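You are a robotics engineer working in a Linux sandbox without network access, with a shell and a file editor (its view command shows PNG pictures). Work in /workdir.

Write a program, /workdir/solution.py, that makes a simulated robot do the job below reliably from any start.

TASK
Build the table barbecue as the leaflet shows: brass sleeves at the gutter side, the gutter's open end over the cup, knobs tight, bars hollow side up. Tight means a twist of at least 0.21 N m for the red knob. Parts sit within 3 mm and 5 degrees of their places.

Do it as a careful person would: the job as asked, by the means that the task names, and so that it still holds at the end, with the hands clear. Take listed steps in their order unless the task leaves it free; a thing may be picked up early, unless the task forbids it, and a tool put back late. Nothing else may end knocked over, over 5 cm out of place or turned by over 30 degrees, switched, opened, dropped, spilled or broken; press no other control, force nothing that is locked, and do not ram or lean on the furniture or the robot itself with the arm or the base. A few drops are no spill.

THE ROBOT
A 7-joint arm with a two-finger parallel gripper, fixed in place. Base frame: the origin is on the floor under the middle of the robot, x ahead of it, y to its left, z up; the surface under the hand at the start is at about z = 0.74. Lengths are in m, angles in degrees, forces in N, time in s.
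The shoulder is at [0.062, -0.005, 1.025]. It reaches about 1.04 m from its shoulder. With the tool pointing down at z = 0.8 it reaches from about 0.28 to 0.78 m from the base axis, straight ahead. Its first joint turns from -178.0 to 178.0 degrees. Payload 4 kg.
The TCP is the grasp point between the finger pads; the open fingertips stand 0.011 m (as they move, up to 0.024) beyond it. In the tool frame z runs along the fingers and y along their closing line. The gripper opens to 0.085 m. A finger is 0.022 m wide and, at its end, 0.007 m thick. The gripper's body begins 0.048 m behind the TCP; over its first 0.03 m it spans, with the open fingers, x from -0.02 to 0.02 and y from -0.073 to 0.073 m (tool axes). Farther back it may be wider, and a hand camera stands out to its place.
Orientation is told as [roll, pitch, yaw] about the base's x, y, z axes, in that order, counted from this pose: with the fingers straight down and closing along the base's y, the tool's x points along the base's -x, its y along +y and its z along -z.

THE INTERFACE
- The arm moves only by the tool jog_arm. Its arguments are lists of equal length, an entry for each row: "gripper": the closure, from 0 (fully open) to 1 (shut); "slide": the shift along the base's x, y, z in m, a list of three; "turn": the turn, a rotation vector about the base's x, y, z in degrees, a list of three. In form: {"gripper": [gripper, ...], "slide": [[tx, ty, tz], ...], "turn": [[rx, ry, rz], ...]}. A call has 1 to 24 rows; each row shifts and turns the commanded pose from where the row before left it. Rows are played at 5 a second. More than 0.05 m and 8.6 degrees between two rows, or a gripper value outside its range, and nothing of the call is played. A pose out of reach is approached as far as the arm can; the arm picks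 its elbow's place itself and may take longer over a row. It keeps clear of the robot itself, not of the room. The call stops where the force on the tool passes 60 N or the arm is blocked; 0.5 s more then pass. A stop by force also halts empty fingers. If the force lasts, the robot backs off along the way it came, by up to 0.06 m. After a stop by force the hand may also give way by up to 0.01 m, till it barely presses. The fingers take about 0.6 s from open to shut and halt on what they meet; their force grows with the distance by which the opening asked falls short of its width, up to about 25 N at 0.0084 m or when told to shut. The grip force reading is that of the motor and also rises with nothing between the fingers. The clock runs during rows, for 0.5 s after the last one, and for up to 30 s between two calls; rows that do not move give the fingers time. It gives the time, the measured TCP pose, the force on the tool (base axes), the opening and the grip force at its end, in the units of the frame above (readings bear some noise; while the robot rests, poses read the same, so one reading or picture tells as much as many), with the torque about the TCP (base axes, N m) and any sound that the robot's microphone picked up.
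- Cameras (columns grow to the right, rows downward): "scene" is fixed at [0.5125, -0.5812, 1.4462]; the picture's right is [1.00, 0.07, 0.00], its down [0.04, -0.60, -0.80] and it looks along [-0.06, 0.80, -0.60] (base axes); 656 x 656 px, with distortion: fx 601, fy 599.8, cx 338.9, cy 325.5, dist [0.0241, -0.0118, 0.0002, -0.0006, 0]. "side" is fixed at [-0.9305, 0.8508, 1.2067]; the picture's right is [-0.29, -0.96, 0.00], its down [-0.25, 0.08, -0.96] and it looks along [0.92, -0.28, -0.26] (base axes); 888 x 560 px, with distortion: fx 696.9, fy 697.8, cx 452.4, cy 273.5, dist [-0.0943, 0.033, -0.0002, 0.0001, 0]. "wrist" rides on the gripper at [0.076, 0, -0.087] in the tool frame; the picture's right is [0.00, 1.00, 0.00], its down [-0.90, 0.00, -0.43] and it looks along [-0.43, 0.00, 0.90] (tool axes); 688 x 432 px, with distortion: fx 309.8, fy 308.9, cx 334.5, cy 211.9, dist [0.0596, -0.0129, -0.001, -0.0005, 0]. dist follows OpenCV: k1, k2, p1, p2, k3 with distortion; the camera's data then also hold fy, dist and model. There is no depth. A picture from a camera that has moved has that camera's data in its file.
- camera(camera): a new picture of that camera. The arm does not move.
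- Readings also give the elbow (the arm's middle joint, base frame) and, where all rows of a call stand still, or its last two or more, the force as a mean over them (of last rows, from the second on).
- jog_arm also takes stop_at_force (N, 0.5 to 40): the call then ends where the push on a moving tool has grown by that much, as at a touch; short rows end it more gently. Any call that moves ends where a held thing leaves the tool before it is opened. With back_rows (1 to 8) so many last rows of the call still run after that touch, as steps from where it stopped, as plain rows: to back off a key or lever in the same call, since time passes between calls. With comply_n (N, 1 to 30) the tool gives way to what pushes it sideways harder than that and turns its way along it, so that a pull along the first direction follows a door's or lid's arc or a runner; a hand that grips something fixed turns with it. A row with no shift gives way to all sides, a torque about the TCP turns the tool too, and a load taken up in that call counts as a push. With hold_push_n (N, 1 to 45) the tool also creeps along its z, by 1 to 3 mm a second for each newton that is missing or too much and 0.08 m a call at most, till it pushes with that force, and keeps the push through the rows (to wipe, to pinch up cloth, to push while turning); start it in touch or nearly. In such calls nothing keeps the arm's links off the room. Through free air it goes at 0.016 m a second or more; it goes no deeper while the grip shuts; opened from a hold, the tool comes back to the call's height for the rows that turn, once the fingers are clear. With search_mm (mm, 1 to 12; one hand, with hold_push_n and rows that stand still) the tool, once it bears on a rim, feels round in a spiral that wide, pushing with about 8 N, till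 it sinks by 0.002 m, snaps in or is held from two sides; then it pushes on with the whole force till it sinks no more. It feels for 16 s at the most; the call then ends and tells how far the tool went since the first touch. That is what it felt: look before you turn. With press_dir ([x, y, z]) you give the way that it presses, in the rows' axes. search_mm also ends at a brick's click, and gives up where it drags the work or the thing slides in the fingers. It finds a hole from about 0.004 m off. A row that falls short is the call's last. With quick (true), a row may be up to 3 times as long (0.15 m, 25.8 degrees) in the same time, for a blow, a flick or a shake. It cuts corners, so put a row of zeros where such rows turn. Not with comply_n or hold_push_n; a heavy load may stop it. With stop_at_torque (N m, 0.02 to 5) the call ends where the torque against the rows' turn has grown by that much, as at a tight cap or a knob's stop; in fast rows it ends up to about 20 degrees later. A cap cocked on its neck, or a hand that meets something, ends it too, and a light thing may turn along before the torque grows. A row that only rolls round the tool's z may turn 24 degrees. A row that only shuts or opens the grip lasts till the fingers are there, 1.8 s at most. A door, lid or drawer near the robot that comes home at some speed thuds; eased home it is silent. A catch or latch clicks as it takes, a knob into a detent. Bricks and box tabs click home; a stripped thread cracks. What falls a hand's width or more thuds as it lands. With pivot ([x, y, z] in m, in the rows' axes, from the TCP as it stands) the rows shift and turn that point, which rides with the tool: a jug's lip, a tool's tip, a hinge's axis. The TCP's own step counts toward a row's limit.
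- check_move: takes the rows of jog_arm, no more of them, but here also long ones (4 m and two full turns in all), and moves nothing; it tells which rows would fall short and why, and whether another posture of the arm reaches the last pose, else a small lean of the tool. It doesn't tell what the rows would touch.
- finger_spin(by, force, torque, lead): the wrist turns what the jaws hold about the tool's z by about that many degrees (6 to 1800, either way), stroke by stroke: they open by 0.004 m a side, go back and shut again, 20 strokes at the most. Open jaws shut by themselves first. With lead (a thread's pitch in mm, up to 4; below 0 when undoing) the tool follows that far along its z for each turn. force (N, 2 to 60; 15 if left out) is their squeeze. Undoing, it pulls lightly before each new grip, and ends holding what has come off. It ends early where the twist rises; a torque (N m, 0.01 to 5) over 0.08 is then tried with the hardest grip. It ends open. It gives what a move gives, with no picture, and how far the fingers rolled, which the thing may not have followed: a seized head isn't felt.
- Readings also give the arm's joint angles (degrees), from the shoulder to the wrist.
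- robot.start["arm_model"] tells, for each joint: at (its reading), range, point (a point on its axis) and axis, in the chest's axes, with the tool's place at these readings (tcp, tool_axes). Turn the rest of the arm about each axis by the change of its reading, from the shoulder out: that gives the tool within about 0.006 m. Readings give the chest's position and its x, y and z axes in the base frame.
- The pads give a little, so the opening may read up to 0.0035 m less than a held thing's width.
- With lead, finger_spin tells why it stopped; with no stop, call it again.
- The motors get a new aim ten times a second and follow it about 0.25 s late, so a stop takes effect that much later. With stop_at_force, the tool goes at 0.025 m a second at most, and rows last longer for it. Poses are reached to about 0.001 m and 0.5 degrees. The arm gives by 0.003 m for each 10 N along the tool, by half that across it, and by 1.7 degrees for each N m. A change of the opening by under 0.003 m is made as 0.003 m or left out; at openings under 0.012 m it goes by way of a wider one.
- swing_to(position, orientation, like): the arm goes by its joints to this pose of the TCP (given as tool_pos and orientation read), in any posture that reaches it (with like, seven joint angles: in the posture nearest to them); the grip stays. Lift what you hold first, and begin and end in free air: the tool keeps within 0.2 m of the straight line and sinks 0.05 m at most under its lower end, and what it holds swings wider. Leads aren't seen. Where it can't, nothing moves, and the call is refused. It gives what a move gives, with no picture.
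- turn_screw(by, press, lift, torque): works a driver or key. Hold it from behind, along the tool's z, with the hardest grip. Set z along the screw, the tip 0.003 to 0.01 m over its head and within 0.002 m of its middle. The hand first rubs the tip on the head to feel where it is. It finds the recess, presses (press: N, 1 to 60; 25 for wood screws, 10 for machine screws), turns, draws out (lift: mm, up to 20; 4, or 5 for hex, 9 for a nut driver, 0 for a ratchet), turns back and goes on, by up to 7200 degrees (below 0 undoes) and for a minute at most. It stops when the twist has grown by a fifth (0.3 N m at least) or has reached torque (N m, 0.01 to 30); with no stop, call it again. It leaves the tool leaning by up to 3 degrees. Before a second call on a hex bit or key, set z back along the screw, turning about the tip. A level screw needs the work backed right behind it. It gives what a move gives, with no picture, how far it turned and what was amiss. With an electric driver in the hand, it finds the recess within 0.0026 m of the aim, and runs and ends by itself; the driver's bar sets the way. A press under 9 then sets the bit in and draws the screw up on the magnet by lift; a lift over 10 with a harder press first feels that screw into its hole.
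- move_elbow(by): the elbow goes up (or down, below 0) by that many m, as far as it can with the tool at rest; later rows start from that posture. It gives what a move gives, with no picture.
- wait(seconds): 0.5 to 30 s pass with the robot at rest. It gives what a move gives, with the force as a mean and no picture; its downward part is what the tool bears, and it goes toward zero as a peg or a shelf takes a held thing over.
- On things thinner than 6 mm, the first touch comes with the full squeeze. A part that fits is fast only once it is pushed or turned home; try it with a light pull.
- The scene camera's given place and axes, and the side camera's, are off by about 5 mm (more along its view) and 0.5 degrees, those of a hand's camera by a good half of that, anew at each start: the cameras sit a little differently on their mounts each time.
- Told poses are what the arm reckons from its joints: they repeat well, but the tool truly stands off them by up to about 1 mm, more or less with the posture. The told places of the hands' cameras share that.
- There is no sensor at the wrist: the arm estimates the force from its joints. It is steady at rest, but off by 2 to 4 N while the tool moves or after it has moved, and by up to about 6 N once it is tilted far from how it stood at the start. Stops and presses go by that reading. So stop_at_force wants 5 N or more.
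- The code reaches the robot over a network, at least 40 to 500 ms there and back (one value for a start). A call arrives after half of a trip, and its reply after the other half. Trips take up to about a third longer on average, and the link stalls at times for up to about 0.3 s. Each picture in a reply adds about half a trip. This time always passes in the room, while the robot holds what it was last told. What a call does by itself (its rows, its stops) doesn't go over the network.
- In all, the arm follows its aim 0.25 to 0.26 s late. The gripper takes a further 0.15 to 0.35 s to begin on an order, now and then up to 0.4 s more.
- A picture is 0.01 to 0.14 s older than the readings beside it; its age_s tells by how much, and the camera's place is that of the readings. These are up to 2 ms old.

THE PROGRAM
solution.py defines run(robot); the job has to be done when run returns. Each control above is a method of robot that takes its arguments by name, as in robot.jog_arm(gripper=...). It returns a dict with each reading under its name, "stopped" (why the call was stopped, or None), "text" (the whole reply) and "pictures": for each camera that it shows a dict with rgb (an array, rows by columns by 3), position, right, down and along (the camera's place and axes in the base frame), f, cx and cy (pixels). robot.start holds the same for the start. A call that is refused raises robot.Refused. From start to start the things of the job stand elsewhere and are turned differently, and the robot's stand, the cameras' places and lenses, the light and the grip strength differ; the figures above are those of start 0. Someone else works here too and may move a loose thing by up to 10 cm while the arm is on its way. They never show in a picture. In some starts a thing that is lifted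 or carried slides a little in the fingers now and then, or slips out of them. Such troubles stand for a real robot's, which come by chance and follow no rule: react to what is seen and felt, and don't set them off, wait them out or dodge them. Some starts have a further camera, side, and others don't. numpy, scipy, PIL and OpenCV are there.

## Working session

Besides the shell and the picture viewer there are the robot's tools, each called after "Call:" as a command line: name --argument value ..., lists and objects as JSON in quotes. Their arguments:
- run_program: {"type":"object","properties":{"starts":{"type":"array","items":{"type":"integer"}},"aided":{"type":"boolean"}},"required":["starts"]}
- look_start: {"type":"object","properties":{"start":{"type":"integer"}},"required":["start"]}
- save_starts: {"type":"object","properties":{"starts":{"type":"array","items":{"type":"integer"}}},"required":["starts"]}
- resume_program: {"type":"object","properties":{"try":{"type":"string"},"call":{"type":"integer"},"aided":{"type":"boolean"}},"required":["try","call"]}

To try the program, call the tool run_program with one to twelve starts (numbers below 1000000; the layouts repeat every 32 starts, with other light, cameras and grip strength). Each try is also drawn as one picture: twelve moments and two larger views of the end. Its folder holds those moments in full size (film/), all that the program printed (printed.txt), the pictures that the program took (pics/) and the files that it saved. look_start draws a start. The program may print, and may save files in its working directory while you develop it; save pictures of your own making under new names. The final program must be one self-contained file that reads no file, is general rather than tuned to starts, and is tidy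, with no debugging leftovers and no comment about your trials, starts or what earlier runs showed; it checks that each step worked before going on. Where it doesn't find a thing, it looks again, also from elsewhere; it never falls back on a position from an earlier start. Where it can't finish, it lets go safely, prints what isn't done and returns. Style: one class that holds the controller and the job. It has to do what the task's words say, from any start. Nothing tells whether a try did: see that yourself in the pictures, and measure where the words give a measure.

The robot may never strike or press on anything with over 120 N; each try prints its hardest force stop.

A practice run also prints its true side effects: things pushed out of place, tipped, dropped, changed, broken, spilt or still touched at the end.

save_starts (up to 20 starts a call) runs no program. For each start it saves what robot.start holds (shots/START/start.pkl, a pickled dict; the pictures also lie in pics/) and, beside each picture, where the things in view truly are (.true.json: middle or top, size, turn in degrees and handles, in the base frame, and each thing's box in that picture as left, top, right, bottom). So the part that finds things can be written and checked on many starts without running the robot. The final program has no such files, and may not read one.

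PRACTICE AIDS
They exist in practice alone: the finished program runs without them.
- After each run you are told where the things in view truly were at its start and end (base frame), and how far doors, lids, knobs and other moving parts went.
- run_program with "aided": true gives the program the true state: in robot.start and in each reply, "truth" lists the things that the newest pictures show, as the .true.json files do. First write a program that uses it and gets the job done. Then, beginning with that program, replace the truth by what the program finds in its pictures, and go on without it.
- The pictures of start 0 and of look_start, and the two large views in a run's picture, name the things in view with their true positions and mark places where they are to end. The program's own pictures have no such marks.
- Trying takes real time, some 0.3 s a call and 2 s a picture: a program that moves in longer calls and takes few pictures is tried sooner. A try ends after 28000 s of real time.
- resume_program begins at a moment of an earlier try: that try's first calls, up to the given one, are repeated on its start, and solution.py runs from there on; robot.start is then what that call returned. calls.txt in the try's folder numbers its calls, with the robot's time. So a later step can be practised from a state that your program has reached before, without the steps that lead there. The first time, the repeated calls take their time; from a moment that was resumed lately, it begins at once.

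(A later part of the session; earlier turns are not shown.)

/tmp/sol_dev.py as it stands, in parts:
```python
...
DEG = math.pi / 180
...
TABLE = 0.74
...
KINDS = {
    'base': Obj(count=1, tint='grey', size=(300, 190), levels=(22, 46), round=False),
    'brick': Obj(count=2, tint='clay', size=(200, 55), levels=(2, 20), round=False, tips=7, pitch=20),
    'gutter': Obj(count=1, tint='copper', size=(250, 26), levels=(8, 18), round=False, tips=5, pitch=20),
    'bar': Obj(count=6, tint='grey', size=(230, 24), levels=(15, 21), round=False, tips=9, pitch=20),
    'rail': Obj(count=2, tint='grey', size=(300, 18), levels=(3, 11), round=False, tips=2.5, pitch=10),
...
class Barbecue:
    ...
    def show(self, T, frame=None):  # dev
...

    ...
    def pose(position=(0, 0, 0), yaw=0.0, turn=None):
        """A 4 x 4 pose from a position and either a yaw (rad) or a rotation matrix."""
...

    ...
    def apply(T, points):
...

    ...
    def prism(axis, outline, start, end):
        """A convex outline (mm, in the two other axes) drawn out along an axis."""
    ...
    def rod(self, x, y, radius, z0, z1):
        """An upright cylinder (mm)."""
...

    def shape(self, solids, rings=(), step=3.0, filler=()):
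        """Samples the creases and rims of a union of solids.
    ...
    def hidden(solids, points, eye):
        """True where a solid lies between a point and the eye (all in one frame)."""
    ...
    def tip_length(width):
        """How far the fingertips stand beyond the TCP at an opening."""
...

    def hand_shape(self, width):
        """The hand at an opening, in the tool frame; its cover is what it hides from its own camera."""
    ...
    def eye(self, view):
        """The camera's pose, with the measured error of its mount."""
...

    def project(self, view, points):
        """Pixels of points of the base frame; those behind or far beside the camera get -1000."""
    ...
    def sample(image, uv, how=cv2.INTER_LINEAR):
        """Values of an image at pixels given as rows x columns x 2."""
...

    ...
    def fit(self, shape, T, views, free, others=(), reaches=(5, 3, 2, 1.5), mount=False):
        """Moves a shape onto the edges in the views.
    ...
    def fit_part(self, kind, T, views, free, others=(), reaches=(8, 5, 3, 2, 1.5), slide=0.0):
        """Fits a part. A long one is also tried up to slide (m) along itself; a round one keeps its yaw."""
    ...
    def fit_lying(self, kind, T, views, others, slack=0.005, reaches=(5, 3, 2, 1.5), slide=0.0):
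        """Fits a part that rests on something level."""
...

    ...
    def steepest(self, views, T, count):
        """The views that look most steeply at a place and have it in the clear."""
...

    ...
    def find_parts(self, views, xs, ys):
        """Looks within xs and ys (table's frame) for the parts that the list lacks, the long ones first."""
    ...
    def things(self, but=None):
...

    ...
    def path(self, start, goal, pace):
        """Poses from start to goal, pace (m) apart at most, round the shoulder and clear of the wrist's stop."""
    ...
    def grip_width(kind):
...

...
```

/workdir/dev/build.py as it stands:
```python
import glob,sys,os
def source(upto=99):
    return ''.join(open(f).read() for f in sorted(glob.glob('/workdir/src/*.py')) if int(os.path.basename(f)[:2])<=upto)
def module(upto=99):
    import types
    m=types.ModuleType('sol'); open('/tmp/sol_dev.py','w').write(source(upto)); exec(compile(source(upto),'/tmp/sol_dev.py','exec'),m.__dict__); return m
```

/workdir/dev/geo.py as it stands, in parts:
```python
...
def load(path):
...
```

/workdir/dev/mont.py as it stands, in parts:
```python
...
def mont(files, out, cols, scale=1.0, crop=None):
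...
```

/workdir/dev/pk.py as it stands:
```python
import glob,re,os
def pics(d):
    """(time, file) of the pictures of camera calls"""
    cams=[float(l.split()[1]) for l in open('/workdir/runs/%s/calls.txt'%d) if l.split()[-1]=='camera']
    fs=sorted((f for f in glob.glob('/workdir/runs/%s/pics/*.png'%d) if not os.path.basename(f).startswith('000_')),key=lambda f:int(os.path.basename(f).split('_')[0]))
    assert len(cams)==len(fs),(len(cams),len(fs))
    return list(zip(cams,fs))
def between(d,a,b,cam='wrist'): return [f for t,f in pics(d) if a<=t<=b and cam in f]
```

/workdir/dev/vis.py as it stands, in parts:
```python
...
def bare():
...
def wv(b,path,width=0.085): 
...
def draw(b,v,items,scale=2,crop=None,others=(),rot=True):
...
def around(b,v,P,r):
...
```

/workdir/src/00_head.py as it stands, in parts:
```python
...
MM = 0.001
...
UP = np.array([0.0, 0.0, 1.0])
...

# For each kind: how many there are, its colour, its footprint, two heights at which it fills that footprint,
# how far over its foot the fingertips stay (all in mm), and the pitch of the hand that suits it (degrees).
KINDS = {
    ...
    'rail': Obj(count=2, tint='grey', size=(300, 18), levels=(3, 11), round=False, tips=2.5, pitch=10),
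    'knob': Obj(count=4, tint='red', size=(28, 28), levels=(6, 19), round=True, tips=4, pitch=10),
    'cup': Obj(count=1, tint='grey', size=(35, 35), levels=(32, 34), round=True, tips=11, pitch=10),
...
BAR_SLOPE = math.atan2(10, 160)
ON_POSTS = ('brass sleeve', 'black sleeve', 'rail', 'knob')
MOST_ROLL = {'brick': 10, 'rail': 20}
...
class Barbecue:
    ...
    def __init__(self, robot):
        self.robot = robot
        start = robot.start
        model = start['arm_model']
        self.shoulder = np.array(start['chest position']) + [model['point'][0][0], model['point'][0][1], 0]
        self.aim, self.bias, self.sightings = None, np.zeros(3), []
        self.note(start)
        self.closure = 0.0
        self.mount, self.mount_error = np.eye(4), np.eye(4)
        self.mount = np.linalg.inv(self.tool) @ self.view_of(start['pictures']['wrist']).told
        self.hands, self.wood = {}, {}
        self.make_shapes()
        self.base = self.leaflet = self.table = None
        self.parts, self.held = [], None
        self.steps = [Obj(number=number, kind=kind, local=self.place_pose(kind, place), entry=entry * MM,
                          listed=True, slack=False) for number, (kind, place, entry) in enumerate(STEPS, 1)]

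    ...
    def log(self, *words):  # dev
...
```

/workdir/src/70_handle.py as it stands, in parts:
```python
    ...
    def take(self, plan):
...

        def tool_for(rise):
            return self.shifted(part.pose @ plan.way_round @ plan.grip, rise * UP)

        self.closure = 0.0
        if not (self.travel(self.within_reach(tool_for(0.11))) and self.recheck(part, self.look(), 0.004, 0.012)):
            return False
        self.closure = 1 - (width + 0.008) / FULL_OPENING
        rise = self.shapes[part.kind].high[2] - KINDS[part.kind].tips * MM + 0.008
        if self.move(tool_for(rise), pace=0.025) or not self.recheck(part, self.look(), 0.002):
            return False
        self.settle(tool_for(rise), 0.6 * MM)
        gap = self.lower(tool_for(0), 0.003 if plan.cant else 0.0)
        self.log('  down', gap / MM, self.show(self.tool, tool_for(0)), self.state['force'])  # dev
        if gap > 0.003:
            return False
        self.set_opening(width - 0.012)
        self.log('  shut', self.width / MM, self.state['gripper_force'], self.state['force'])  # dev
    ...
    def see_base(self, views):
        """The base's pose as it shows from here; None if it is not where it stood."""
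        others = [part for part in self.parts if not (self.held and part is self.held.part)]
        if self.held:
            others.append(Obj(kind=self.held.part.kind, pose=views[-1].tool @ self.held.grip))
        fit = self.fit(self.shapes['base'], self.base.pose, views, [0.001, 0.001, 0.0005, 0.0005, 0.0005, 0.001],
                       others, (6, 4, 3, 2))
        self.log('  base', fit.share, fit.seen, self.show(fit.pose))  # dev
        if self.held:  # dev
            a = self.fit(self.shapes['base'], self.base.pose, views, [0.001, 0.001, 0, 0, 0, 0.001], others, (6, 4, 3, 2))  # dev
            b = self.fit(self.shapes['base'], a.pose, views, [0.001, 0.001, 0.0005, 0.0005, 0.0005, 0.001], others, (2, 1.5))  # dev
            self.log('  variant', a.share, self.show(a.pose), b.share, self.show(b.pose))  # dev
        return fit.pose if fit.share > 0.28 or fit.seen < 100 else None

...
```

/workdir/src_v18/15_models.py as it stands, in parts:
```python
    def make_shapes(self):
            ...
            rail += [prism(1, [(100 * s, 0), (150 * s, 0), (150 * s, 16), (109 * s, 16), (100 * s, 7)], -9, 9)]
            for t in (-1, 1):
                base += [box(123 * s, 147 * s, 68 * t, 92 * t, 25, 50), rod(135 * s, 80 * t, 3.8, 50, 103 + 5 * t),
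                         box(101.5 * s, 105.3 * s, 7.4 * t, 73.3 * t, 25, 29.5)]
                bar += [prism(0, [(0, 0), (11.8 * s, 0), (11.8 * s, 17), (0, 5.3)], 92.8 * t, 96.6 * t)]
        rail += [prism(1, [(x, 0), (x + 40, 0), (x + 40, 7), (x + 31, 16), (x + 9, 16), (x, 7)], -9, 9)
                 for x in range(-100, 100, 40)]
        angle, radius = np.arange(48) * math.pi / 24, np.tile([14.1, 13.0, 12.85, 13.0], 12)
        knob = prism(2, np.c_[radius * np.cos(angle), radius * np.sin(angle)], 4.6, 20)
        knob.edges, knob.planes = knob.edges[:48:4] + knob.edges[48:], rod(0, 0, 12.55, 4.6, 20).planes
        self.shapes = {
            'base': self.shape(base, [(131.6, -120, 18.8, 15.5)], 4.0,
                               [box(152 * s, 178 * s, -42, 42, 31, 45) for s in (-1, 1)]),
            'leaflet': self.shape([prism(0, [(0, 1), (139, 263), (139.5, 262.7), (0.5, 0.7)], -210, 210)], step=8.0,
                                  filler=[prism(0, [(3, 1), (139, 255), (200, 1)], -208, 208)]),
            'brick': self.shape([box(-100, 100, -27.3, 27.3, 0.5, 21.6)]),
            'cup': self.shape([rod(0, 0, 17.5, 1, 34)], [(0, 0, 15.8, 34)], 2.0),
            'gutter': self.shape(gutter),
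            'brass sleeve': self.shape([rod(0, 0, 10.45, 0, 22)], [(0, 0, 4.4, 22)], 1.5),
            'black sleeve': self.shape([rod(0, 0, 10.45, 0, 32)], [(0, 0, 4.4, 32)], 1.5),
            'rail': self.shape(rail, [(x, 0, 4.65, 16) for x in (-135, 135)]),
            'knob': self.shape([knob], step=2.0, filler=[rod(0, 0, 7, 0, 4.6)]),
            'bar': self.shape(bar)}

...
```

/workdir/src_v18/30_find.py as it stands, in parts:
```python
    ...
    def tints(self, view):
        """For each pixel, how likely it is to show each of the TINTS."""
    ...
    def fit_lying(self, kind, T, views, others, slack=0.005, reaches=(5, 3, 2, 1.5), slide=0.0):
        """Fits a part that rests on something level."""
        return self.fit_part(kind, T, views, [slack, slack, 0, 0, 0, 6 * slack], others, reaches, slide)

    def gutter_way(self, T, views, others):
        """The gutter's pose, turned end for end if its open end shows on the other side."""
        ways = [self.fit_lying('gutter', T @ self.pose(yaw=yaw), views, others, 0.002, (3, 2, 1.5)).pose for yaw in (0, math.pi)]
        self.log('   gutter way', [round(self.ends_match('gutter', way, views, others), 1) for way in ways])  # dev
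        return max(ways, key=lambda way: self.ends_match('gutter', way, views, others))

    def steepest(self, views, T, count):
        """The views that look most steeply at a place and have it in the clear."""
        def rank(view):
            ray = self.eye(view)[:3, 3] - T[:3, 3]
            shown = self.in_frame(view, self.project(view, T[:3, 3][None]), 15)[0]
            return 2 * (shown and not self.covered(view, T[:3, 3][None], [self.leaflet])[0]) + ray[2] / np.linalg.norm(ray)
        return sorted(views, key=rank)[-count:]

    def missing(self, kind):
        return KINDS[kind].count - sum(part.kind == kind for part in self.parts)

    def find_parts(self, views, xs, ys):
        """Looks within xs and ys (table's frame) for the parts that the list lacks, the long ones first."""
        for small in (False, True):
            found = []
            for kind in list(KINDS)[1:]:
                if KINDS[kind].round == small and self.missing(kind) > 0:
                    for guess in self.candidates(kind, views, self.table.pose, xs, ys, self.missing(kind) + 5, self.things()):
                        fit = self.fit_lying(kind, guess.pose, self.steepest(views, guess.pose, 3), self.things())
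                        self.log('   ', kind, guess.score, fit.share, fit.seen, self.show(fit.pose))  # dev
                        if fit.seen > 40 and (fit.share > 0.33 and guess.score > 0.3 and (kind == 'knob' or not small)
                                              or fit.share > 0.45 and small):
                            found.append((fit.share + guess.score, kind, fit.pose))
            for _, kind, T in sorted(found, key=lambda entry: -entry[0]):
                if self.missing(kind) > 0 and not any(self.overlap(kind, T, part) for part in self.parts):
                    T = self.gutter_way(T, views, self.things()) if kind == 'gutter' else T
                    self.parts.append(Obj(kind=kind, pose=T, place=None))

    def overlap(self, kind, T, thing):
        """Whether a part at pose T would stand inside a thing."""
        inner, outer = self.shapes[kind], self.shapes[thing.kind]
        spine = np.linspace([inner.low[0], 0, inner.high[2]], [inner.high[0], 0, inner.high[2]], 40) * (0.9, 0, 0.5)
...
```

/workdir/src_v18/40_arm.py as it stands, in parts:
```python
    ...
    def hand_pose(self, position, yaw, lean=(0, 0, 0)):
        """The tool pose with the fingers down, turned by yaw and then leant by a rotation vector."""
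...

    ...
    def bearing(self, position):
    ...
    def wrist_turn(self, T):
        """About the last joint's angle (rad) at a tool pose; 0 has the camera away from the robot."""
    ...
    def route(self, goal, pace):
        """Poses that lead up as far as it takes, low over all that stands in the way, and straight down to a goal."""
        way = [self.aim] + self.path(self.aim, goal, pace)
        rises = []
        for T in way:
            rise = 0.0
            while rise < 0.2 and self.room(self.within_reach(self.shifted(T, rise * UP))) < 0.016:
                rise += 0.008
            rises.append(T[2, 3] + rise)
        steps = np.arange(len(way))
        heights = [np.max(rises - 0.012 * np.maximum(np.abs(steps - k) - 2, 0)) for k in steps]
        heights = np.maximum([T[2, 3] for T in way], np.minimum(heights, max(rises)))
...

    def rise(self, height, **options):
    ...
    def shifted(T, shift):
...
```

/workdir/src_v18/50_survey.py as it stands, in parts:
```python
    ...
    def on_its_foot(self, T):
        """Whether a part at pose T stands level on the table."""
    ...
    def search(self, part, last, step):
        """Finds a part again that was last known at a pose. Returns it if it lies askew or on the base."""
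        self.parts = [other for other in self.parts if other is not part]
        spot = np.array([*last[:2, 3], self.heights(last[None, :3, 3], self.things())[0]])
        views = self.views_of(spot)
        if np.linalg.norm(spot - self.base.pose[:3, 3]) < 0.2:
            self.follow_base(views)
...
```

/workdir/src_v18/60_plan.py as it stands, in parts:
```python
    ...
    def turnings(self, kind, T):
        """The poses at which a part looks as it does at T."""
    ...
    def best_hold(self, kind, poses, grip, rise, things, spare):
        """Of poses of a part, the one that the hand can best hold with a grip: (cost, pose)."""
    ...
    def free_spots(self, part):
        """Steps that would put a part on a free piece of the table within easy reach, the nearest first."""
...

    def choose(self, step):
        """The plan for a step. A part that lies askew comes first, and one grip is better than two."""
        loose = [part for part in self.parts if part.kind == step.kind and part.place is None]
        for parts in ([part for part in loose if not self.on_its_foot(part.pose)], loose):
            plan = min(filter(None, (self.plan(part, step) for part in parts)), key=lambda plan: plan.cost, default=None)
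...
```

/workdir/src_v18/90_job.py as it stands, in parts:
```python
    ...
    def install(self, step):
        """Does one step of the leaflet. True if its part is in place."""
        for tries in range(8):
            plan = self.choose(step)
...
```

```bash
cd /workdir && cat dev/geo.py | head -30; cat > /tmp/a.py <<'E'
import sys; sys.path.insert(0,'/workdir/dev')
from vis import *
import pk,pickle
b=bare()
st=pickle.load(open('runs/019_start70/state9.pkl','rb')); b.__dict__.update(st)
fs=pk.between('019_start70',489,504)+pk.between('019_start70',840,880)
print(fs)
P=b.apply(b.base.pose,[-0.162,-0.175,0.014])
ims=[]
for f in fs:
    v=wv(b,f); c=around(b,v,P,45)
    im=cv2.imread(f)[c[1]:c[3],c[0]:c[2]]
    if im.size: ims.append(cv2.resize(im,None,fx=3.5,fy=3.5,interpolation=cv2.INTER_CUBIC))
mont(ims,'v/a.png',4)
E
python /tmp/a.py
```

```text
import numpy as np, cv2, json, pickle, glob
from scipy.spatial.transform import Rotation as Rot
def load(path):
    d=json.load(open(path.replace('.png','.json')))
    for k in ('position','right','down','along','dist'): d[k]=np.array(d[k],float)
    d['rgb']=cv2.imread(path)[:,:,::-1].copy()
    return d
def K(c): return np.array([[c['f'],0,c['cx']],[0,c['fy'],c['cy']],[0,0,1.]])
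def axes(c):
    M=np.array([c['right'],c['down'],c['along']]); u,_,v=np.linalg.svd(M); return u@v
def proj(c,P):
    P=np.asarray(P,float); q=(P-c['position'])@axes(c).T
    x=q[...,0]/q[...,2]; y=q[...,1]/q[...,2]; k1,k2,p1,p2,k3=c['dist']; r=x*x+y*y
    s=1+r*(k1+r*(k2+r*k3))
    return np.stack([c['f']*(x*s+2*p1*x*y+p2*(r+2*x*x))+c['cx'],c['fy']*(y*s+p1*(r+2*y*y)+2*p2*x*y)+c['cy']],-1)
def ray(c,uv):
    uv=np.asarray(uv,float).reshape(-1,1,2)
    n=cv2.undistortPoints(uv,K(c),c['dist']).reshape(-1,2)
    d=np.c_[n,np.ones(len(n))]@axes(c)
    return d/np.linalg.norm(d,axis=1,keepdims=True)
def hit(c,uv,z):
    d=ray(c,uv); return c['position']+d*((z-c['position'][2])/d[:,2])[:,None]
def tri(cs,uvs):
    A=np.zeros((3,3)); b=np.zeros(3)
    for c,uv in zip(cs,uvs):
        d=ray(c,uv)[0]; M=np.eye(3)-np.outer(d,d); A+=M; b+=M@c['position']
    p=np.linalg.solve(A,b)
    return p,[np.round(proj(c,p)-uv,1) for c,uv in zip(cs,uvs)]
['/workdir/runs/019_start70/pics/372_wrist.png', '/workdir/runs/019_start70/pics/374_wrist.png', '/workdir/runs/019_start70/pics/376_wrist.png', '/workdir/runs/019_start70/pics/378_wrist.png', '/workdir/runs/019_start70/pics/551_wrist.png', '/workdir/runs/019_start70/pics/554_wrist.png', '/workdir/runs/019_start70/pics/557_wrist.png', '/workdir/runs/019_start70/pics/561_wrist.png', '/workdir/runs/019_start70/pics/563_wrist.png', '/workdir/runs/019_start70/pics/565_wrist.png', '/workdir/runs/019_start70/pics/567_wrist.png']
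```

View /workdir/v/a.png

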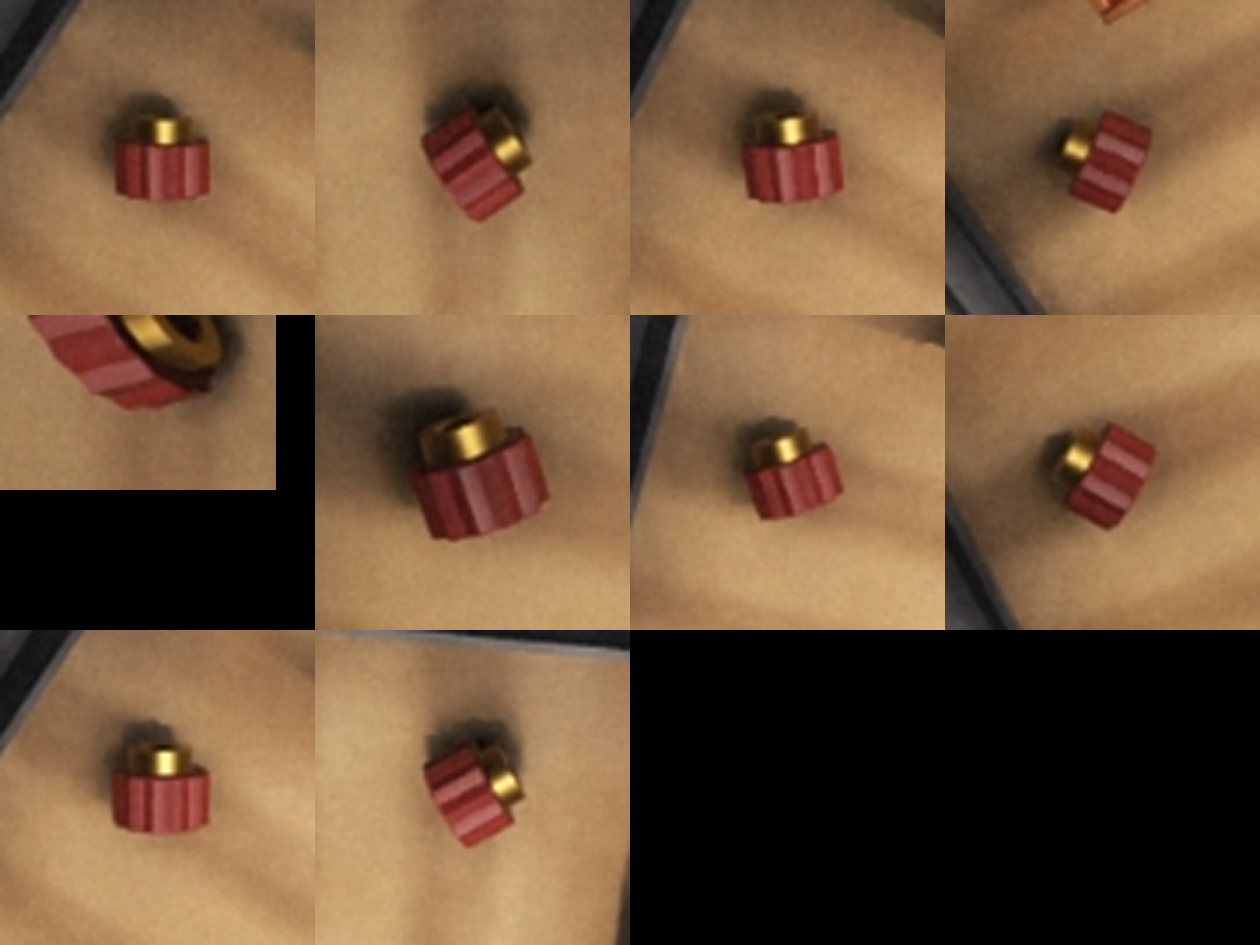

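```bash
cd /workdir && cat > /tmp/a.py <<'E'
import sys; sys.path.insert(0,'/workdir/dev')
from vis import *
import pk,pickle
b=bare()
st=pickle.load(open('runs/019_start70/state9.pkl','rb')); b.__dict__.update(st)
fs=pk.between('019_start70',489,504)+pk.between('019_start70',840,880)
vs=[wv(b,f) for f in fs]
vs=[vs[i] for i in (0,1,2,3,7,8,9,10)]
angle, radius = np.arange(48) * np.pi / 24, np.tile([14.1, 13.0, 12.85, 13.0], 12)
def mk(z0,z1,rb):
    knob = b.prism(2, np.c_[radius * np.cos(angle), radius * np.sin(angle)], z0, z1)
    knob.edges, knob.planes = knob.edges[:48:4] + knob.edges[48:], b.rod(0, 0, 12.55, z0, z1).planes
    return b.shape([knob,b.rod(0,0,rb,0,z0)],step=1.5)
side=b.pose([-0.013,0,0.0137],turn=Rot.from_euler('y',90,degrees=True).as_matrix())
sh=mk(6,20,9)
res=[]
for yaw in range(0,360,15):
    T=b.base.pose@b.pose([-0.162,-0.175,0],yaw*DEG)@side
    f=b.fit(sh,T,vs,[0.002,0.004,0.004,0.2,0.01,0.3],(),(6,4,3,2,1.5))
    res.append((f.share,yaw,f))
res.sort(key=lambda r:-r[0]); print([(round(r[0],2),r[1]) for r in res])
T=res[0][2].pose
for z0 in (5,6,7):
  for z1 in (19,20,21):
    for rb in (8,8.5,9,9.5):
        sh=mk(z0,z1,rb)
        f=max((b.fit(sh,T@b.pose(yaw=a*DEG),vs,[0.002,0.004,0.004,0.2,0.03,0.3],(),(3,2,1.5)) for a in (0,10,20)),key=lambda f:f.share)
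        print(z0,z1,rb,'%.3f'%f.share,(f.pose[:3,3]-T[:3,3]).round(4),f.pose[2].round(4))
sh=mk(6,20,9)
f=max((b.fit(sh,T@b.pose(yaw=a*DEG),vs,[0.002,0.004,0.004,0.2,0.03,0.3],(),(3,2,1.5)) for a in (0,10,20)),key=lambda f:f.share)
ims=[draw(b,v,[(sh,f.pose)],5,around(b,v,f.pose[:3,3],32),rot=False) for v in vs]
mont(ims,'v/a.png',4)
E
python /tmp/a.py
```

```text
[(np.float64(0.61), 315), (np.float64(0.6), 285), (np.float64(0.6), 300), (np.float64(0.55), 120), (np.float64(0.55), 135), (np.float64(0.4), 105), (np.float64(0.38), 45), (np.float64(0.37), 30), (np.float64(0.37), 330), (np.float64(0.34), 195), (np.float64(0.34), 225), (np.float64(0.33), 15), (np.float64(0.33), 210), (np.float64(0.32), 60), (np.float64(0.3), 240), (np.float64(0.29), 150), (np.float64(0.27), 90), (np.float64(0.25), 270), (np.float64(0.24), 0), (np.float64(0.22), 180), (np.float64(0.22), 165), (np.float64(0.2), 255), (np.float64(0.2), 345), (np.float64(0.2), 75)]
5 19 8 0.598 [ 0.0001 -0.0009  0.0002] [-0.9898  0.1386 -0.0339  0.7538]
5 19 8.5 0.602 [-0.     -0.0008  0.0003] [-0.99    0.1362 -0.0354  0.7539]
5 19 9 0.591 [-0.0001 -0.0009  0.0002] [-0.9905  0.1342 -0.0301  0.7538]
5 19 9.5 0.582 [ 0.     -0.0009  0.0002] [-0.9902  0.1365 -0.029   0.7538]
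5 20 8 0.601 [ 0.0002 -0.0004 -0.0001] [-0.9903  0.1373 -0.0191  0.7535]
5 20 8.5 0.606 [ 0.0001 -0.0004 -0.    ] [-0.9907  0.1343 -0.0227  0.7536]
5 20 9 0.607 [ 0.0001 -0.0004 -0.    ] [-0.9909  0.1324 -0.0232  0.7536]
5 20 9.5 0.596 [ 0.0002 -0.0004  0.    ] [-0.9905  0.1347 -0.026   0.7536]
5 21 8 0.591 [ 0.0004  0.0002 -0.0003] [-0.9907  0.1362 -0.004   0.7533]
5 21 8.5 0.594 [ 0.0003  0.0003 -0.0002] [-0.9909  0.1339 -0.0099  0.7534]
5 21 9 0.586 [ 0.0001  0.0004 -0.0002] [-0.9913  0.1313 -0.0137  0.7535]
5 21 9.5 0.579 [ 0.0003  0.0003 -0.0001] [-0.9908  0.1341 -0.0184  0.7535]
6 19 8 0.548 [ 0.0003  0.0001 -0.0005] [-0.9905  0.137   0.0152  0.7531]
6 19 8.5 0.558 [0.0004 0.0007 0.0001] [-0.9907  0.1326 -0.0305  0.7537]
6 19 9 0.556 [0.0003 0.0006 0.0001] [-0.991   0.1299 -0.0317  0.7537]
6 19 9.5 0.535 [0.0004 0.0005 0.0001] [-0.9906  0.1333 -0.0309  0.7538]
6 20 8 0.596 [ 0.0002 -0.0003 -0.0002] [-0.9903  0.1391  0.0057  0.7534]
6 20 8.5 0.607 [ 0.0002 -0.      0.    ] [-0.9904  0.1372 -0.0183  0.7537]
6 20 9 0.611 [0.0001 0.0002 0.0003] [-0.9903  0.1337 -0.038   0.7539]
6 20 9.5 0.602 [0.0003 0.0002 0.0004] [-0.9898  0.1367 -0.0393  0.754 ]
6 21 8 0.633 [0.0005 0.0007 0.0001] [-0.9903  0.1364 -0.0285  0.7537]
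6 21 8.5 0.639 [0.0004 0.0007 0.0001] [-0.9907  0.1328 -0.0305  0.7537]
6 21 9 0.636 [0.0003 0.0007 0.0001] [-0.991   0.1309 -0.0288  0.7537]
6 21 9.5 0.614 [0.0004 0.0006 0.0001] [-0.9906  0.1339 -0.0285  0.7537]
7 19 8 0.558 [ 0.0004  0.0007 -0.0009] [-0.9893  0.1372  0.0495  0.7527]
7 19 8.5 0.557 [ 0.0003  0.0009 -0.0006] [-0.9907  0.1336  0.0267  0.753 ]
7 19 9 0.551 [ 0.0003  0.001  -0.0005] [-0.9911  0.1312  0.0203  0.7531]
7 19 9.5 0.540 [ 0.0004  0.0009 -0.0006] [-0.9905  0.1346  0.0269  0.753 ]
7 20 8 0.595 [ 0.0002  0.0003 -0.0008] [-0.9894  0.1379  0.0461  0.7528]
7 20 8.5 0.574 [ 0.0001  0.0006 -0.0006] [-0.9904  0.1358  0.0249  0.753 ]
7 20 9 0.572 [ 0.0001  0.0007 -0.0004] [-0.991   0.1333  0.0139  0.7532]
7 20 9.5 0.557 [ 0.0003  0.0007 -0.0005] [-0.9906  0.135   0.0214  0.7531]
7 21 8 0.634 [ 0.0004  0.0007 -0.0003] [-0.9903  0.139   0.0079  0.7533]
7 21 8.5 0.635 [ 0.0003  0.0008 -0.0001] [-0.9908  0.1354 -0.0044  0.7535]
7 21 9 0.629 [ 0.0002  0.0008 -0.0001] [-0.9911  0.1328 -0.0036  0.7535]
7 21 9.5 0.614 [ 0.0004  0.0008 -0.0002] [-0.9907  0.1357  0.002   0.7534]
```

View /workdir/v/a.png

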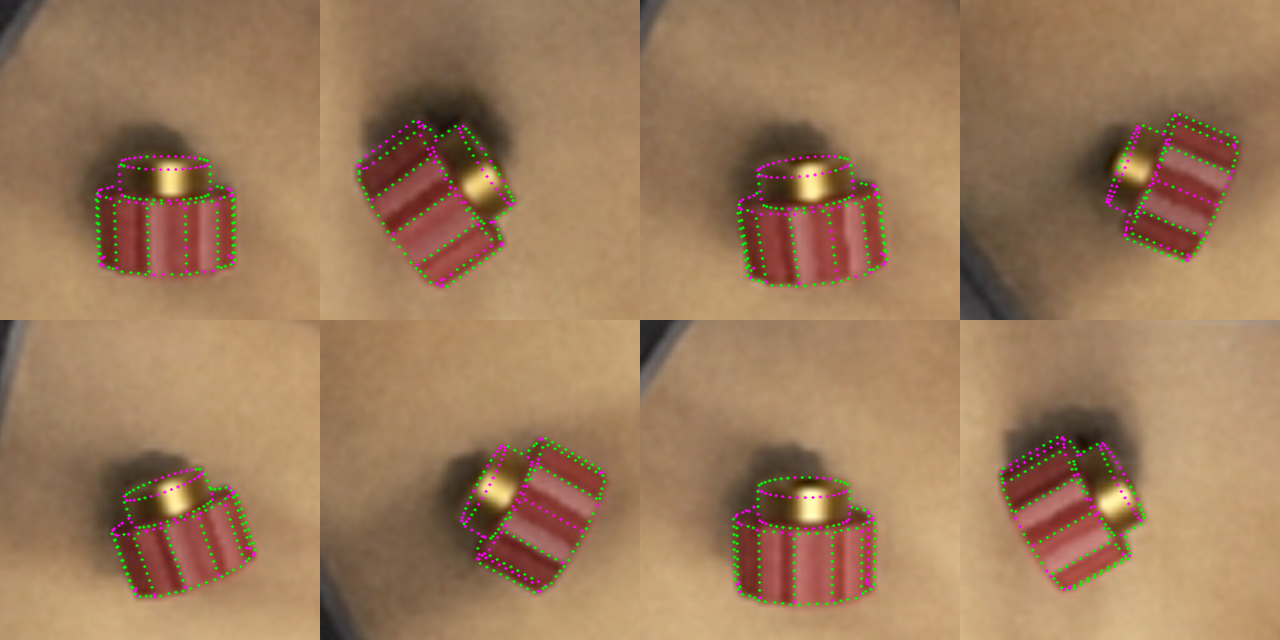

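```bash
cd /workdir && cp -r src src_v19 && python - <<'E'
import re
def sub(f,a,b,n=1):
    s=open('src/'+f).read(); assert s.count(a)>=1,(f,a); assert n!=1 or s.count(a)==1,(f,a,s.count(a)); open('src/'+f,'w').write(s.replace(a,b))
# variant logging out
s=open('src/70_handle.py').read()
s=re.sub(r"        if self.held:  # dev\n(.*# dev\n){3}","",s); open('src/70_handle.py','w').write(s)
# knob model
sub('15_models.py',"""radius * np.sin(angle)], 4.6, 20)
        knob.edges, knob.planes = knob.edges[:48:4] + knob.edges[48:], rod(0, 0, 12.55, 4.6, 20).planes""",
"""radius * np.sin(angle)], 5.2, 20)
        knob.edges, knob.planes = knob.edges[:48:4] + knob.edges[48:], rod(0, 0, 12.55, 5.2, 20).planes""")
sub('15_models.py',"self.shape([knob], step=2.0, filler=[rod(0, 0, 7, 0, 4.6)])","self.shape([knob, rod(0, 0, 8.7, 0, 5.2)], [(0, 0, 4.2, 0)], 2.0)")
E
cat > /tmp/a.py <<'E'
import sys; sys.path.insert(0,'/workdir/dev')
from vis import *
import pk,pickle
b=bare()
angle, radius = np.arange(48) * np.pi / 24, np.tile([14.1, 13.0, 12.85, 13.0], 12)
def mk(z0,z1,rb,old=False):
    knob = b.prism(2, np.c_[radius * np.cos(angle), radius * np.sin(angle)], z0, z1)
    knob.edges, knob.planes = knob.edges[:48:4] + knob.edges[48:], b.rod(0, 0, 12.55, z0, z1).planes
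    return b.shape([knob],step=2.0,filler=[b.rod(0,0,7,0,z0)]) if old else b.shape([knob,b.rod(0,0,rb,0,z0)],step=2.0)
V={'old':mk(4.6,20,0,True),'4.6':mk(4.6,20,8.7),'5.2':mk(5.2,20,8.7),'6':mk(6,20,8.7),'6/21':mk(6,21,8.7)}
for d in ('019_start70','019_start35','019_start44'):
    st=pickle.load(open('runs/%s/state0.pkl'%d,'rb')); b.__dict__.update(st)
    vs=[wv(b,f) for f in pk.between(d,0,58)]
    for p in [p for p in b.parts if p.kind=='knob']:
        o=[]
        for k,sh in V.items():
            b.shapes['knob']=sh
            f=b.fit_lying('knob',p.pose,b.steepest(vs,p.pose,3),b.things(but=p)); o.append('%s %.2f'%(k,f.share))
        print(d,o)
E
python /tmp/a.py
```

```text
019_start70 ['old 0.68', '4.6 0.68', '5.2 0.69', '6 0.70', '6/21 0.69']
019_start70 ['old 0.65', '4.6 0.65', '5.2 0.66', '6 0.67', '6/21 0.68']
019_start70 ['old 0.61', '4.6 0.61', '5.2 0.62', '6 0.63', '6/21 0.69']
019_start70 ['old 0.51', '4.6 0.51', '5.2 0.51', '6 0.52', '6/21 0.55']
019_start35 ['old 0.69', '4.6 0.69', '5.2 0.68', '6 0.69', '6/21 0.69']
019_start35 ['old 0.63', '4.6 0.63', '5.2 0.66', '6 0.67', '6/21 0.66']
019_start35 ['old 0.51', '4.6 0.51', '5.2 0.51', '6 0.52', '6/21 0.58']
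019_start35 ['old 0.51', '4.6 0.51', '5.2 0.51', '6 0.50', '6/21 0.56']
019_start44 ['old 0.63', '4.6 0.63', '5.2 0.63', '6 0.62', '6/21 0.66']
019_start44 ['old 0.60', '4.6 0.60', '5.2 0.61', '6 0.64', '6/21 0.66']
019_start44 ['old 0.54', '4.6 0.54', '5.2 0.54', '6 0.56', '6/21 0.60']
019_start44 ['old 0.62', '4.6 0.62', '5.2 0.63', '6 0.64', '6/21 0.65']
```

```bash
cd /workdir && cat > /tmp/a.py <<'E'
import sys; sys.path.insert(0,'/workdir/dev')
from vis import *
import pk,pickle
b=bare()
angle = np.arange(48) * np.pi / 24
def mk(z0,z1,rb=8.7,r=(14.1, 13.0, 12.85, 13.0)):
    radius=np.tile(r,12)
    knob = b.prism(2, np.c_[radius * np.cos(angle), radius * np.sin(angle)], z0, z1)
    knob.edges, knob.planes = knob.edges[:48:4] + knob.edges[48:], b.rod(0, 0, 12.55, z0, z1).planes
    return b.shape([knob,b.rod(0,0,rb,0,z0)],step=2.0)
V={(a,c):mk(a,c) for a in (6,7,8) for c in (20,21,22,23)}
R={k:[] for k in V}
for d in ('019_start70','019_start35','019_start44','019_start62'):
    st=pickle.load(open('runs/%s/state0.pkl'%d,'rb')); b.__dict__.update(st)
    vs=[wv(b,f) for f in pk.between(d,0,58)]
    for p in [p for p in b.parts if p.kind=='knob']:
        for k,sh in V.items():
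            b.shapes['knob']=sh
            f=b.fit_lying('knob',p.pose,b.steepest(vs,p.pose,4),b.things(but=p)); R[k].append(f.share)
for k in R: print(k,'%.3f'%np.mean(R[k]))
st=pickle.load(open('runs/019_start70/state9.pkl','rb')); b.__dict__.update(st)
fs=pk.between('019_start70',489,504)+pk.between('019_start70',840,880)
vs=[wv(b,f) for f in fs]; vs=[vs[i] for i in (0,1,2,3,7,8,9,10)]
side=b.pose([-0.013,0,0.0137],turn=Rot.from_euler('y',90,degrees=True).as_matrix())
T=b.base.pose@b.pose([-0.162,-0.175,0],300*DEG)@side
T=b.fit(V[6,21],T,vs,[0.002,0.004,0.004,0.2,0.01,0.3],(),(6,4,3,2,1.5)).pose
for k,sh in V.items():
    print(k,'%.3f'%max(b.fit(sh,T@b.pose([0,0,z],a*DEG),vs,[0.002,0.004,0.004,0.2,0.03,0.3],(),(3,2,1.5)).share for a in (0,10,20) for z in (-0.001,0)))
E
python /tmp/a.py
```

```text
(6, 20) 0.599
(6, 21) 0.642
(6, 22) 0.653
(6, 23) 0.611
(7, 20) 0.600
(7, 21) 0.651
(7, 22) 0.661
(7, 23) 0.622
(8, 20) 0.584
(8, 21) 0.643
(8, 22) 0.663
(8, 23) 0.623
(6, 20) 0.623
(6, 21) 0.645
(6, 22) 0.620
(6, 23) 0.533
(7, 20) 0.548
(7, 21) 0.640
(7, 22) 0.656
(7, 23) 0.620
(8, 20) 0.532
(8, 21) 0.568
(8, 22) 0.629
(8, 23) 0.635
```

```bash
cd /workdir && cat > dev/ed.py <<'E'
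def sub(f,a,b):
    s=open('/workdir/src/'+f).read(); assert s.count(a)==1,(f,a,s.count(a)); open('/workdir/src/'+f,'w').write(s.replace(a,b))
E
python - <<'E'
import sys; sys.path.insert(0,'dev')
from ed import sub
sub('15_models.py',"radius * np.sin(angle)], 5.2, 20)","radius * np.sin(angle)], 7, 21.7)")
sub('15_models.py',"rod(0, 0, 12.55, 5.2, 20)","rod(0, 0, 12.55, 7, 21.7)")
sub('15_models.py',"rod(0, 0, 8.7, 0, 5.2)","rod(0, 0, 8.7, 0, 7)")
sub('00_head.py',"""# For each kind: how many there are, its colour, its footprint, two heights at which it fills that footprint,
# how far over its foot the fingertips stay (all in mm), and the pitch of the hand that suits it (degrees).""",
"""# For each kind: how many there are, its colour, its footprint, two heights at which it fills that footprint,
# how far over its foot the fingertips stay (all in mm), and the pitch of the hand that suits it (degrees).""")
sub('00_head.py',"levels=(6, 19), round=True, tips=4, pitch=10)","levels=(7, 20), round=True, tips=4, pitch=10)")
sub('00_head.py',"""ON_POSTS =""","""WAISTS = {'knob': 14.3 * MM, 'cup': 17 * MM, 'brass sleeve': 11 * MM, 'black sleeve': 16 * MM}
ON_POSTS =""")

sub('30_find.py','''        """Fits a part that rests on something level."""
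        return self.fit_part(kind, T, views, [slack, slack, 0, 0, 0, 6 * slack], others, reaches, slide)
''','''        """Fits a part that rests on something level."""
        upright = np.abs(T[2, :3]) > 0.7
        return self.fit_part(kind, T, views, np.r_[slack * ~upright, 6 * slack * upright], others, reaches, slide)

    def resting(self, kind, tilt):
        """The pose of a round part that rests on the origin: upright (0), on its side (90) or upside down (180)."""
        foot = {0: (0, 0, 0), 90: (-WAISTS[kind], 0, self.grip_width(kind) / 2), 180: (0, 0, self.shapes[kind].high[2])}
        return self.pose(foot[tilt], turn=Rot.from_euler('y', tilt, degrees=True).as_matrix())

    @staticmethod
    def tilt_of(T):
        return 90 * round(math.degrees(math.acos(np.clip(T[2, 2], -1, 1))) / 90)

    def fit_fallen(self, kind, T, views, others):
        """Fits a round part that rests near T, whichever way up."""
        shape = self.shapes[kind]
        starts = [T @ self.pose(yaw=yaw * DEG) @ self.resting(kind, 90) for yaw in range(0, 180, 20)]
        rough = max((self.fit(shape, start, views, [0, 0.005, 0.005, 0.1, 0, 0], others, (8, 5, 3)) for start in starts),
                    key=lambda fit: fit.share)
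        starts = [T, rough.pose, self.end_for_end(kind, rough.pose)] + [T @ self.resting(kind, 180)] * (kind == 'knob')
        fits = [self.fit_lying(kind, start, views, others) for start in starts]
        self.log('    fallen', kind, ['%.2f %.2f' % (fit.share, self.boss_shows(kind, fit.pose, views)) for fit in fits])  # dev
        return max(fits, key=lambda fit: fit.share + 0.05 * (fit is fits[0]) + 0.3 * self.boss_shows(kind, fit.pose, views))

    def end_for_end(self, kind, T):
        """The pose of a round part, turned over about its waist."""
        return T @ self.pose(2 * WAISTS[kind] * UP, turn=np.diag([1.0, -1.0, -1.0]))

    def boss_shows(self, kind, T, views):
        """How much brass the views show where the boss of a knob at pose T would be in sight."""
        if kind != 'knob':
            return 0.0
        a = np.arange(24) * math.pi / 12
        local = np.vstack([np.c_[r * np.cos(a), r * np.sin(a), np.full(24, z)] for r, z in ((6.5, 0), (8.7, 3))]) * MM
        shown = [0.0]
        for view in views:
            seen = ~self.hidden(self.shapes[kind].solids, local, self.apply(np.linalg.inv(T), self.eye(view)[:3, 3]))
            tint = self.sample(self.tints(view)['brass'], self.project(view, self.apply(T, local))[None])[0]
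            shown.append((tint * seen).sum() / 24)
        return max(shown)
''')
sub('30_find.py','''                        fit = self.fit_lying(kind, guess.pose, self.steepest(views, guess.pose, 3), self.things())
''','''                        how = self.fit_fallen if kind in self.fallen and guess.score > 0.2 else self.fit_lying
                        fit = how(kind, guess.pose, self.steepest(views, guess.pose, 3), self.things())
''')
sub('30_find.py','''                        if fit.seen > 40 and (fit.share > 0.33 and guess.score > 0.3 and (kind == 'knob' or not small)
                                              or fit.share > 0.45 and small):''','''                        if fit.seen > 40 and (fit.share > 0.45 if small else fit.share > 0.33 and guess.score > 0.3):''')
sub('00_head.py',"        self.parts, self.held = [], None\n","        self.parts, self.held, self.fallen = [], None, set()\n")
E
grep -n "on_its_foot" src/*.py; grep -h "^ *[0-9.]* *knob 0" runs/01[789]*/log.txt | awk '$3>0.45 {printf "%.2f\n", $4}' | sort -n | head -30 | tr '\n' ' '
```

```text
src/50_survey.py:87:    def on_its_foot(self, T):
src/50_survey.py:95:            return self.on_its_foot(part.pose) and (at > bounds[0]).all() and (at < bounds[1]).all()
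src/60_plan.py:137:        for parts in ([part for part in loose if not self.on_its_foot(part.pose)], loose):
src/70_handle.py:46:        stop = self.rise(0.04, pace=0.012, **({} if self.on_its_foot(part.pose) else {'stop_at_force': 14}))
0.00 0.00 0.00 0.00 0.00 0.00 0.00 0.00 0.00 0.00 0.00 0.00 0.00 0.00 0.00 0.00 0.00 0.00 0.00 0.00 0.00 0.00 0.00 0.00 0.00 0.00 0.00 0.00 0.00 0.00 
```

```bash
cd /workdir && python - <<'E'
import sys; sys.path.insert(0,'dev')
from ed import sub
sub('50_survey.py','''    def on_its_foot(self, T):
        """Whether a part at pose T stands level on the table."""
        return abs(T[2, 3] - TABLE) < 0.002 and T[2, 2] > math.cos(3 * DEG)
''','''    def on_its_foot(self, T):
        """Whether a part at pose T stands level on the table."""
        return abs(T[2, 3] - TABLE) < 0.002 and T[2, 2] > math.cos(3 * DEG)

    def rests_on_table(self, part):
        if not KINDS[part.kind].round:
            return self.on_its_foot(part.pose)
        return self.apply(part.pose, self.shapes[part.kind].skin)[:, 2].min() < TABLE + 0.003
''')
sub('50_survey.py',"return self.on_its_foot(part.pose) and (at > bounds[0])","return self.rests_on_table(part) and (at > bounds[0])")
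sub('50_survey.py','''        self.parts = [other for other in self.parts if other is not part]
''','''        self.parts = [other for other in self.parts if other is not part]
        if KINDS[part.kind].round:
            self.fallen.add(part.kind)
''')
sub('60_plan.py','''    def choose(self, step):
        """The plan for a step. A part that lies askew comes first, and one grip is better than two."""
        loose = [part for part in self.parts if part.kind == step.kind and part.place is None]
        for parts in''','''    def righting_grip(self, kind, tilts, side, lean):
        """The tool in a round part's frame, with the fingertips just clear of the table at both of two tilts.

        At the last tilt the hand is pitched by lean (degrees); side (1 or -1) tells which way round it is.
        """
        pitch = (tilts[-1] + side * lean) * DEG
        tips = self.hand_pose(WAISTS[kind] * UP, math.pi * (side > 0), (0, -pitch, 0))
        for rest in (self.resting(kind, tilt) for tilt in tilts):
            corner = rest @ tips
            tips = self.shifted(tips, (0.003 + 0.011 * abs(corner[2, 0]) - corner[2, 3]) * rest[2, :3])
        return tips @ self.pose([0, 0, -self.tip_length(self.grip_width(kind))])

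    def plan_righting(self, part, moves=3):
        """A plan that gives a toppled round part a quarter turn towards upright, or lays it ready for that; or None."""
        kind, things, lying = part.kind, self.things(but=part), part.pose
        tilt = self.tilt_of(lying)
        sources = self.turnings(kind, lying) if tilt == 180 else [lying] + [self.end_for_end(kind, lying)] * ('sleeve' in kind)
        ways = [(tilt - 90, side, lean) for side, lean in ((1, 55), (-1, -35))]
        ways += [(tilt, side, lean) for lean in (10, 25) for side in (1, -1) if moves > tilt / 90]
        for new, side, lean in ways:
            grip = self.righting_grip(kind, (tilt, new), side, lean)
            taking, source = self.best_hold(kind, sources, grip, 0.03, things, 0.008)
            for _, spot in zip(range(40 if taking < 1.5 else 0), self.free_spots(part)):
                at = (self.base.pose @ spot.local)[:3, 3]
                yaws = self.bearing(at) + math.pi + (np.arange(-30, 31, 15) if new == 90 else np.arange(0, 360, 15)) * DEG
                goals = [self.pose(at, yaw) @ self.resting(kind, new) for yaw in yaws]
                placing, goal = self.best_hold(kind, goals, grip, 0.03, things, 0.006)
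                if placing > 0.8:
                    continue
                part.pose = goal
                onward = new == 0 or self.plan_righting(part, moves - 1)
                part.pose = lying
                if onward:
                    spot.local = np.linalg.inv(self.base.pose) @ goal
                    return Obj(part=part, step=spot, grip=grip, cant=0, roll=0.0, goal=spot.local,
                               pitch=lean, cost=taking + placing,  # dev
                               way_round=np.linalg.inv(lying) @ source)
        return None

    def choose(self, step):
        """The plan for a step. A part that lies askew comes first, and one grip is better than two."""
        loose = [part for part in self.parts if part.kind == step.kind and part.place is None]
        plan = next(filter(None, (self.plan_righting(part) for part in loose if self.tilt_of(part.pose))), None)
        if plan:
            return plan
        loose = [part for part in loose if not self.tilt_of(part.pose)]
        for parts in''')
sub('70_handle.py',"""        rise = self.shapes[part.kind].high[2] - KINDS[part.kind].tips * MM + 0.008
""","""        rise = (self.apply(part.pose, self.shapes[part.kind].skin)[:, 2].max() + 0.007
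                - self.apply(tool_for(0), self.hand_shape(width).skin)[:, 2].min())
""")
sub('70_handle.py',"""        stop = self.rise(0.04, pace=0.012, **({} if self.on_its_foot(part.pose) else {'stop_at_force': 14}))
""","""        stop = self.rise(0.02, pace=0.01) if self.rests_on_table(part) else self.rise(0.04, pace=0.012, stop_at_force=14)
""")
sub('40_arm.py','''        """Poses that lead up as far as it takes, low over all that stands in the way, and straight down to a goal."""
        way = [self.aim] + self.path(self.aim, goal, pace)
''','''        """Poses that lead up as far as it takes, low over all that stands in the way, and straight down to a goal.

        A held part stays as low as it can, so that a fall would do little harm.
        """
        way = [self.aim] + self.path(self.aim, goal, pace)
        if self.held:
            way[:-1] = [self.shifted(T, min(self.aim[2, 3] - T[2, 3], 0.0) * UP) for T in way[:-1]]
''')
sub('90_job.py',"for tries in range(8):","for tries in range(12):")
E
cat > /tmp/a.py <<'E'
import sys,time; sys.path.insert(0,'/workdir/dev')
from vis import *
import pk,pickle
b=bare()
st=pickle.load(open('runs/019_start70/state9.pkl','rb')); b.__dict__.update(st)
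b.shoulder=np.array([0.062,-0.005,1.025]); b.fallen={'knob','cup','black sleeve','brass sleeve'}
b.state={'time':0}
for t0,t1 in ((489,504),(504,532),(862,875)):
    vs=[wv(b,f) for f in pk.between('019_start70',t0,t1)]
    b.parts=[p for p in b.parts if p.kind!='knob']
    t=time.time(); b.find_parts(vs,*b.table.bounds.T); print(time.time()-t)
    print([(b.show(p.pose),b.tilt_of(p.pose)) for p in b.parts if p.kind=='knob'])
p=[p for p in b.parts if b.tilt_of(p.pose)][0]
for k in range(3):
    t=time.time(); pl=b.plan_righting(p); print(time.time()-t)
    if not pl: break
    T0=p.pose@pl.way_round@pl.grip; T1=b.base.pose@pl.goal@pl.grip
    print(pl.pitch,pl.cost,b.show(T0),b.wrist_turn(T0)/DEG,b.show(T1),b.wrist_turn(T1)/DEG,b.show(pl.grip,np.eye(4)))
    p.pose=b.base.pose@pl.goal
    if not b.tilt_of(p.pose): break
E
python /tmp/a.py
```

```text
    fallen knob ['0.74 0.00', '0.43 0.00', '0.41 0.01', '0.43 0.00']
    knob 0.55 0.74 438 [7.8 -266.9 -0.0 | 0.00 0.00 -0.00]
    fallen knob ['0.70 0.00', '0.45 0.00', '0.41 0.02', '0.31 0.00']
    knob 0.52 0.70 444 [124.5 -264.0 -0.0 | 0.00 0.00 -0.00]
    fallen knob ['0.36 0.00', '0.58 0.00', '0.65 0.71', '0.34 0.10']
    knob 0.49 0.65 476 [-169.0 -164.4 14.0 | -179.48 89.86 123.86]
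4.127954959869385
[('[7.8 -266.9 -0.0 | 0.00 0.00 -0.00]', 0), ('[124.5 -264.0 -0.0 | 0.00 0.00 -0.00]', 0), ('[-169.0 -164.4 14.0 | -179.48 89.86 123.86]', 90)]
    fallen knob ['0.69 0.00', '0.35 0.01', '0.23 0.01', '0.32 0.01']
    knob 0.63 0.69 304 [326.0 -15.8 0.0 | 0.00 0.00 -0.00]
    fallen knob ['0.68 0.00', '0.37 0.01', '0.32 0.01', '0.31 0.00']
    knob 0.63 0.68 282 [123.8 -262.1 -0.0 | -0.00 0.00 -0.00]
    fallen knob ['0.66 0.00', '0.38 0.01', '0.38 0.00', '0.40 0.00']
    knob 0.59 0.66 284 [7.9 -267.3 -0.0 | -0.00 0.00 0.00]
    fallen knob ['0.32 0.00', '0.45 0.02', '0.49 0.53', '0.29 0.12']
    knob 0.42 0.49 463 [-168.8 -163.9 14.4 | -179.97 89.90 124.66]
5.676684141159058
[('[326.0 -15.8 0.0 | 0.00 0.00 -0.00]', 0), ('[123.8 -262.1 -0.0 | -0.00 0.00 -0.00]', 0), ('[7.9 -267.3 -0.0 | -0.00 0.00 0.00]', 0), ('[-168.8 -163.9 14.4 | -179.97 89.90 124.66]', 90)]
    fallen knob ['0.71 0.00', '0.40 0.00', '0.36 0.01', '0.29 0.00']
    knob 0.54 0.71 442 [8.0 -267.3 0.0 | 0.00 0.00 -0.00]
    fallen knob ['0.66 0.01', '0.49 0.00', '0.37 0.02', '0.32 0.00']
    knob 0.50 0.66 338 [124.5 -264.3 -0.0 | 0.00 0.00 -0.00]
    fallen knob ['0.32 0.00', '0.61 0.00', '0.66 0.72', '0.35 0.09']
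    knob 0.47 0.66 482 [-168.9 -164.6 14.0 | 2.09 89.99 -55.03]
4.969118595123291
[('[8.0 -267.3 0.0 | 0.00 0.00 -0.00]', 0), ('[124.5 -264.3 -0.0 | 0.00 0.00 -0.00]', 0), ('[-168.9 -164.6 14.0 | 2.09 89.99 -55.03]', 90)]
0.2613346576690674
10 0.031174581307534012 [-158.9 -180.1 28.0 | 180.00 -9.99 122.88] -1.4936322376004816 [-149.9 -154.1 28.0 | 180.00 -10.00 91.47] -30.24594480633147 [-14.0 0.0 18.4 | 180.00 80.00 180.00]
0.09740972518920898
55 1.2151338655678658 [-149.7 -161.2 28.6 | 180.00 35.00 -88.53] 149.31682242972153 [-153.4 -164.1 25.5 | 180.00 -55.00 76.47] -46.25854043609834 [-14.6 -0.0 25.5 | 180.00 -55.00 -0.00]
```

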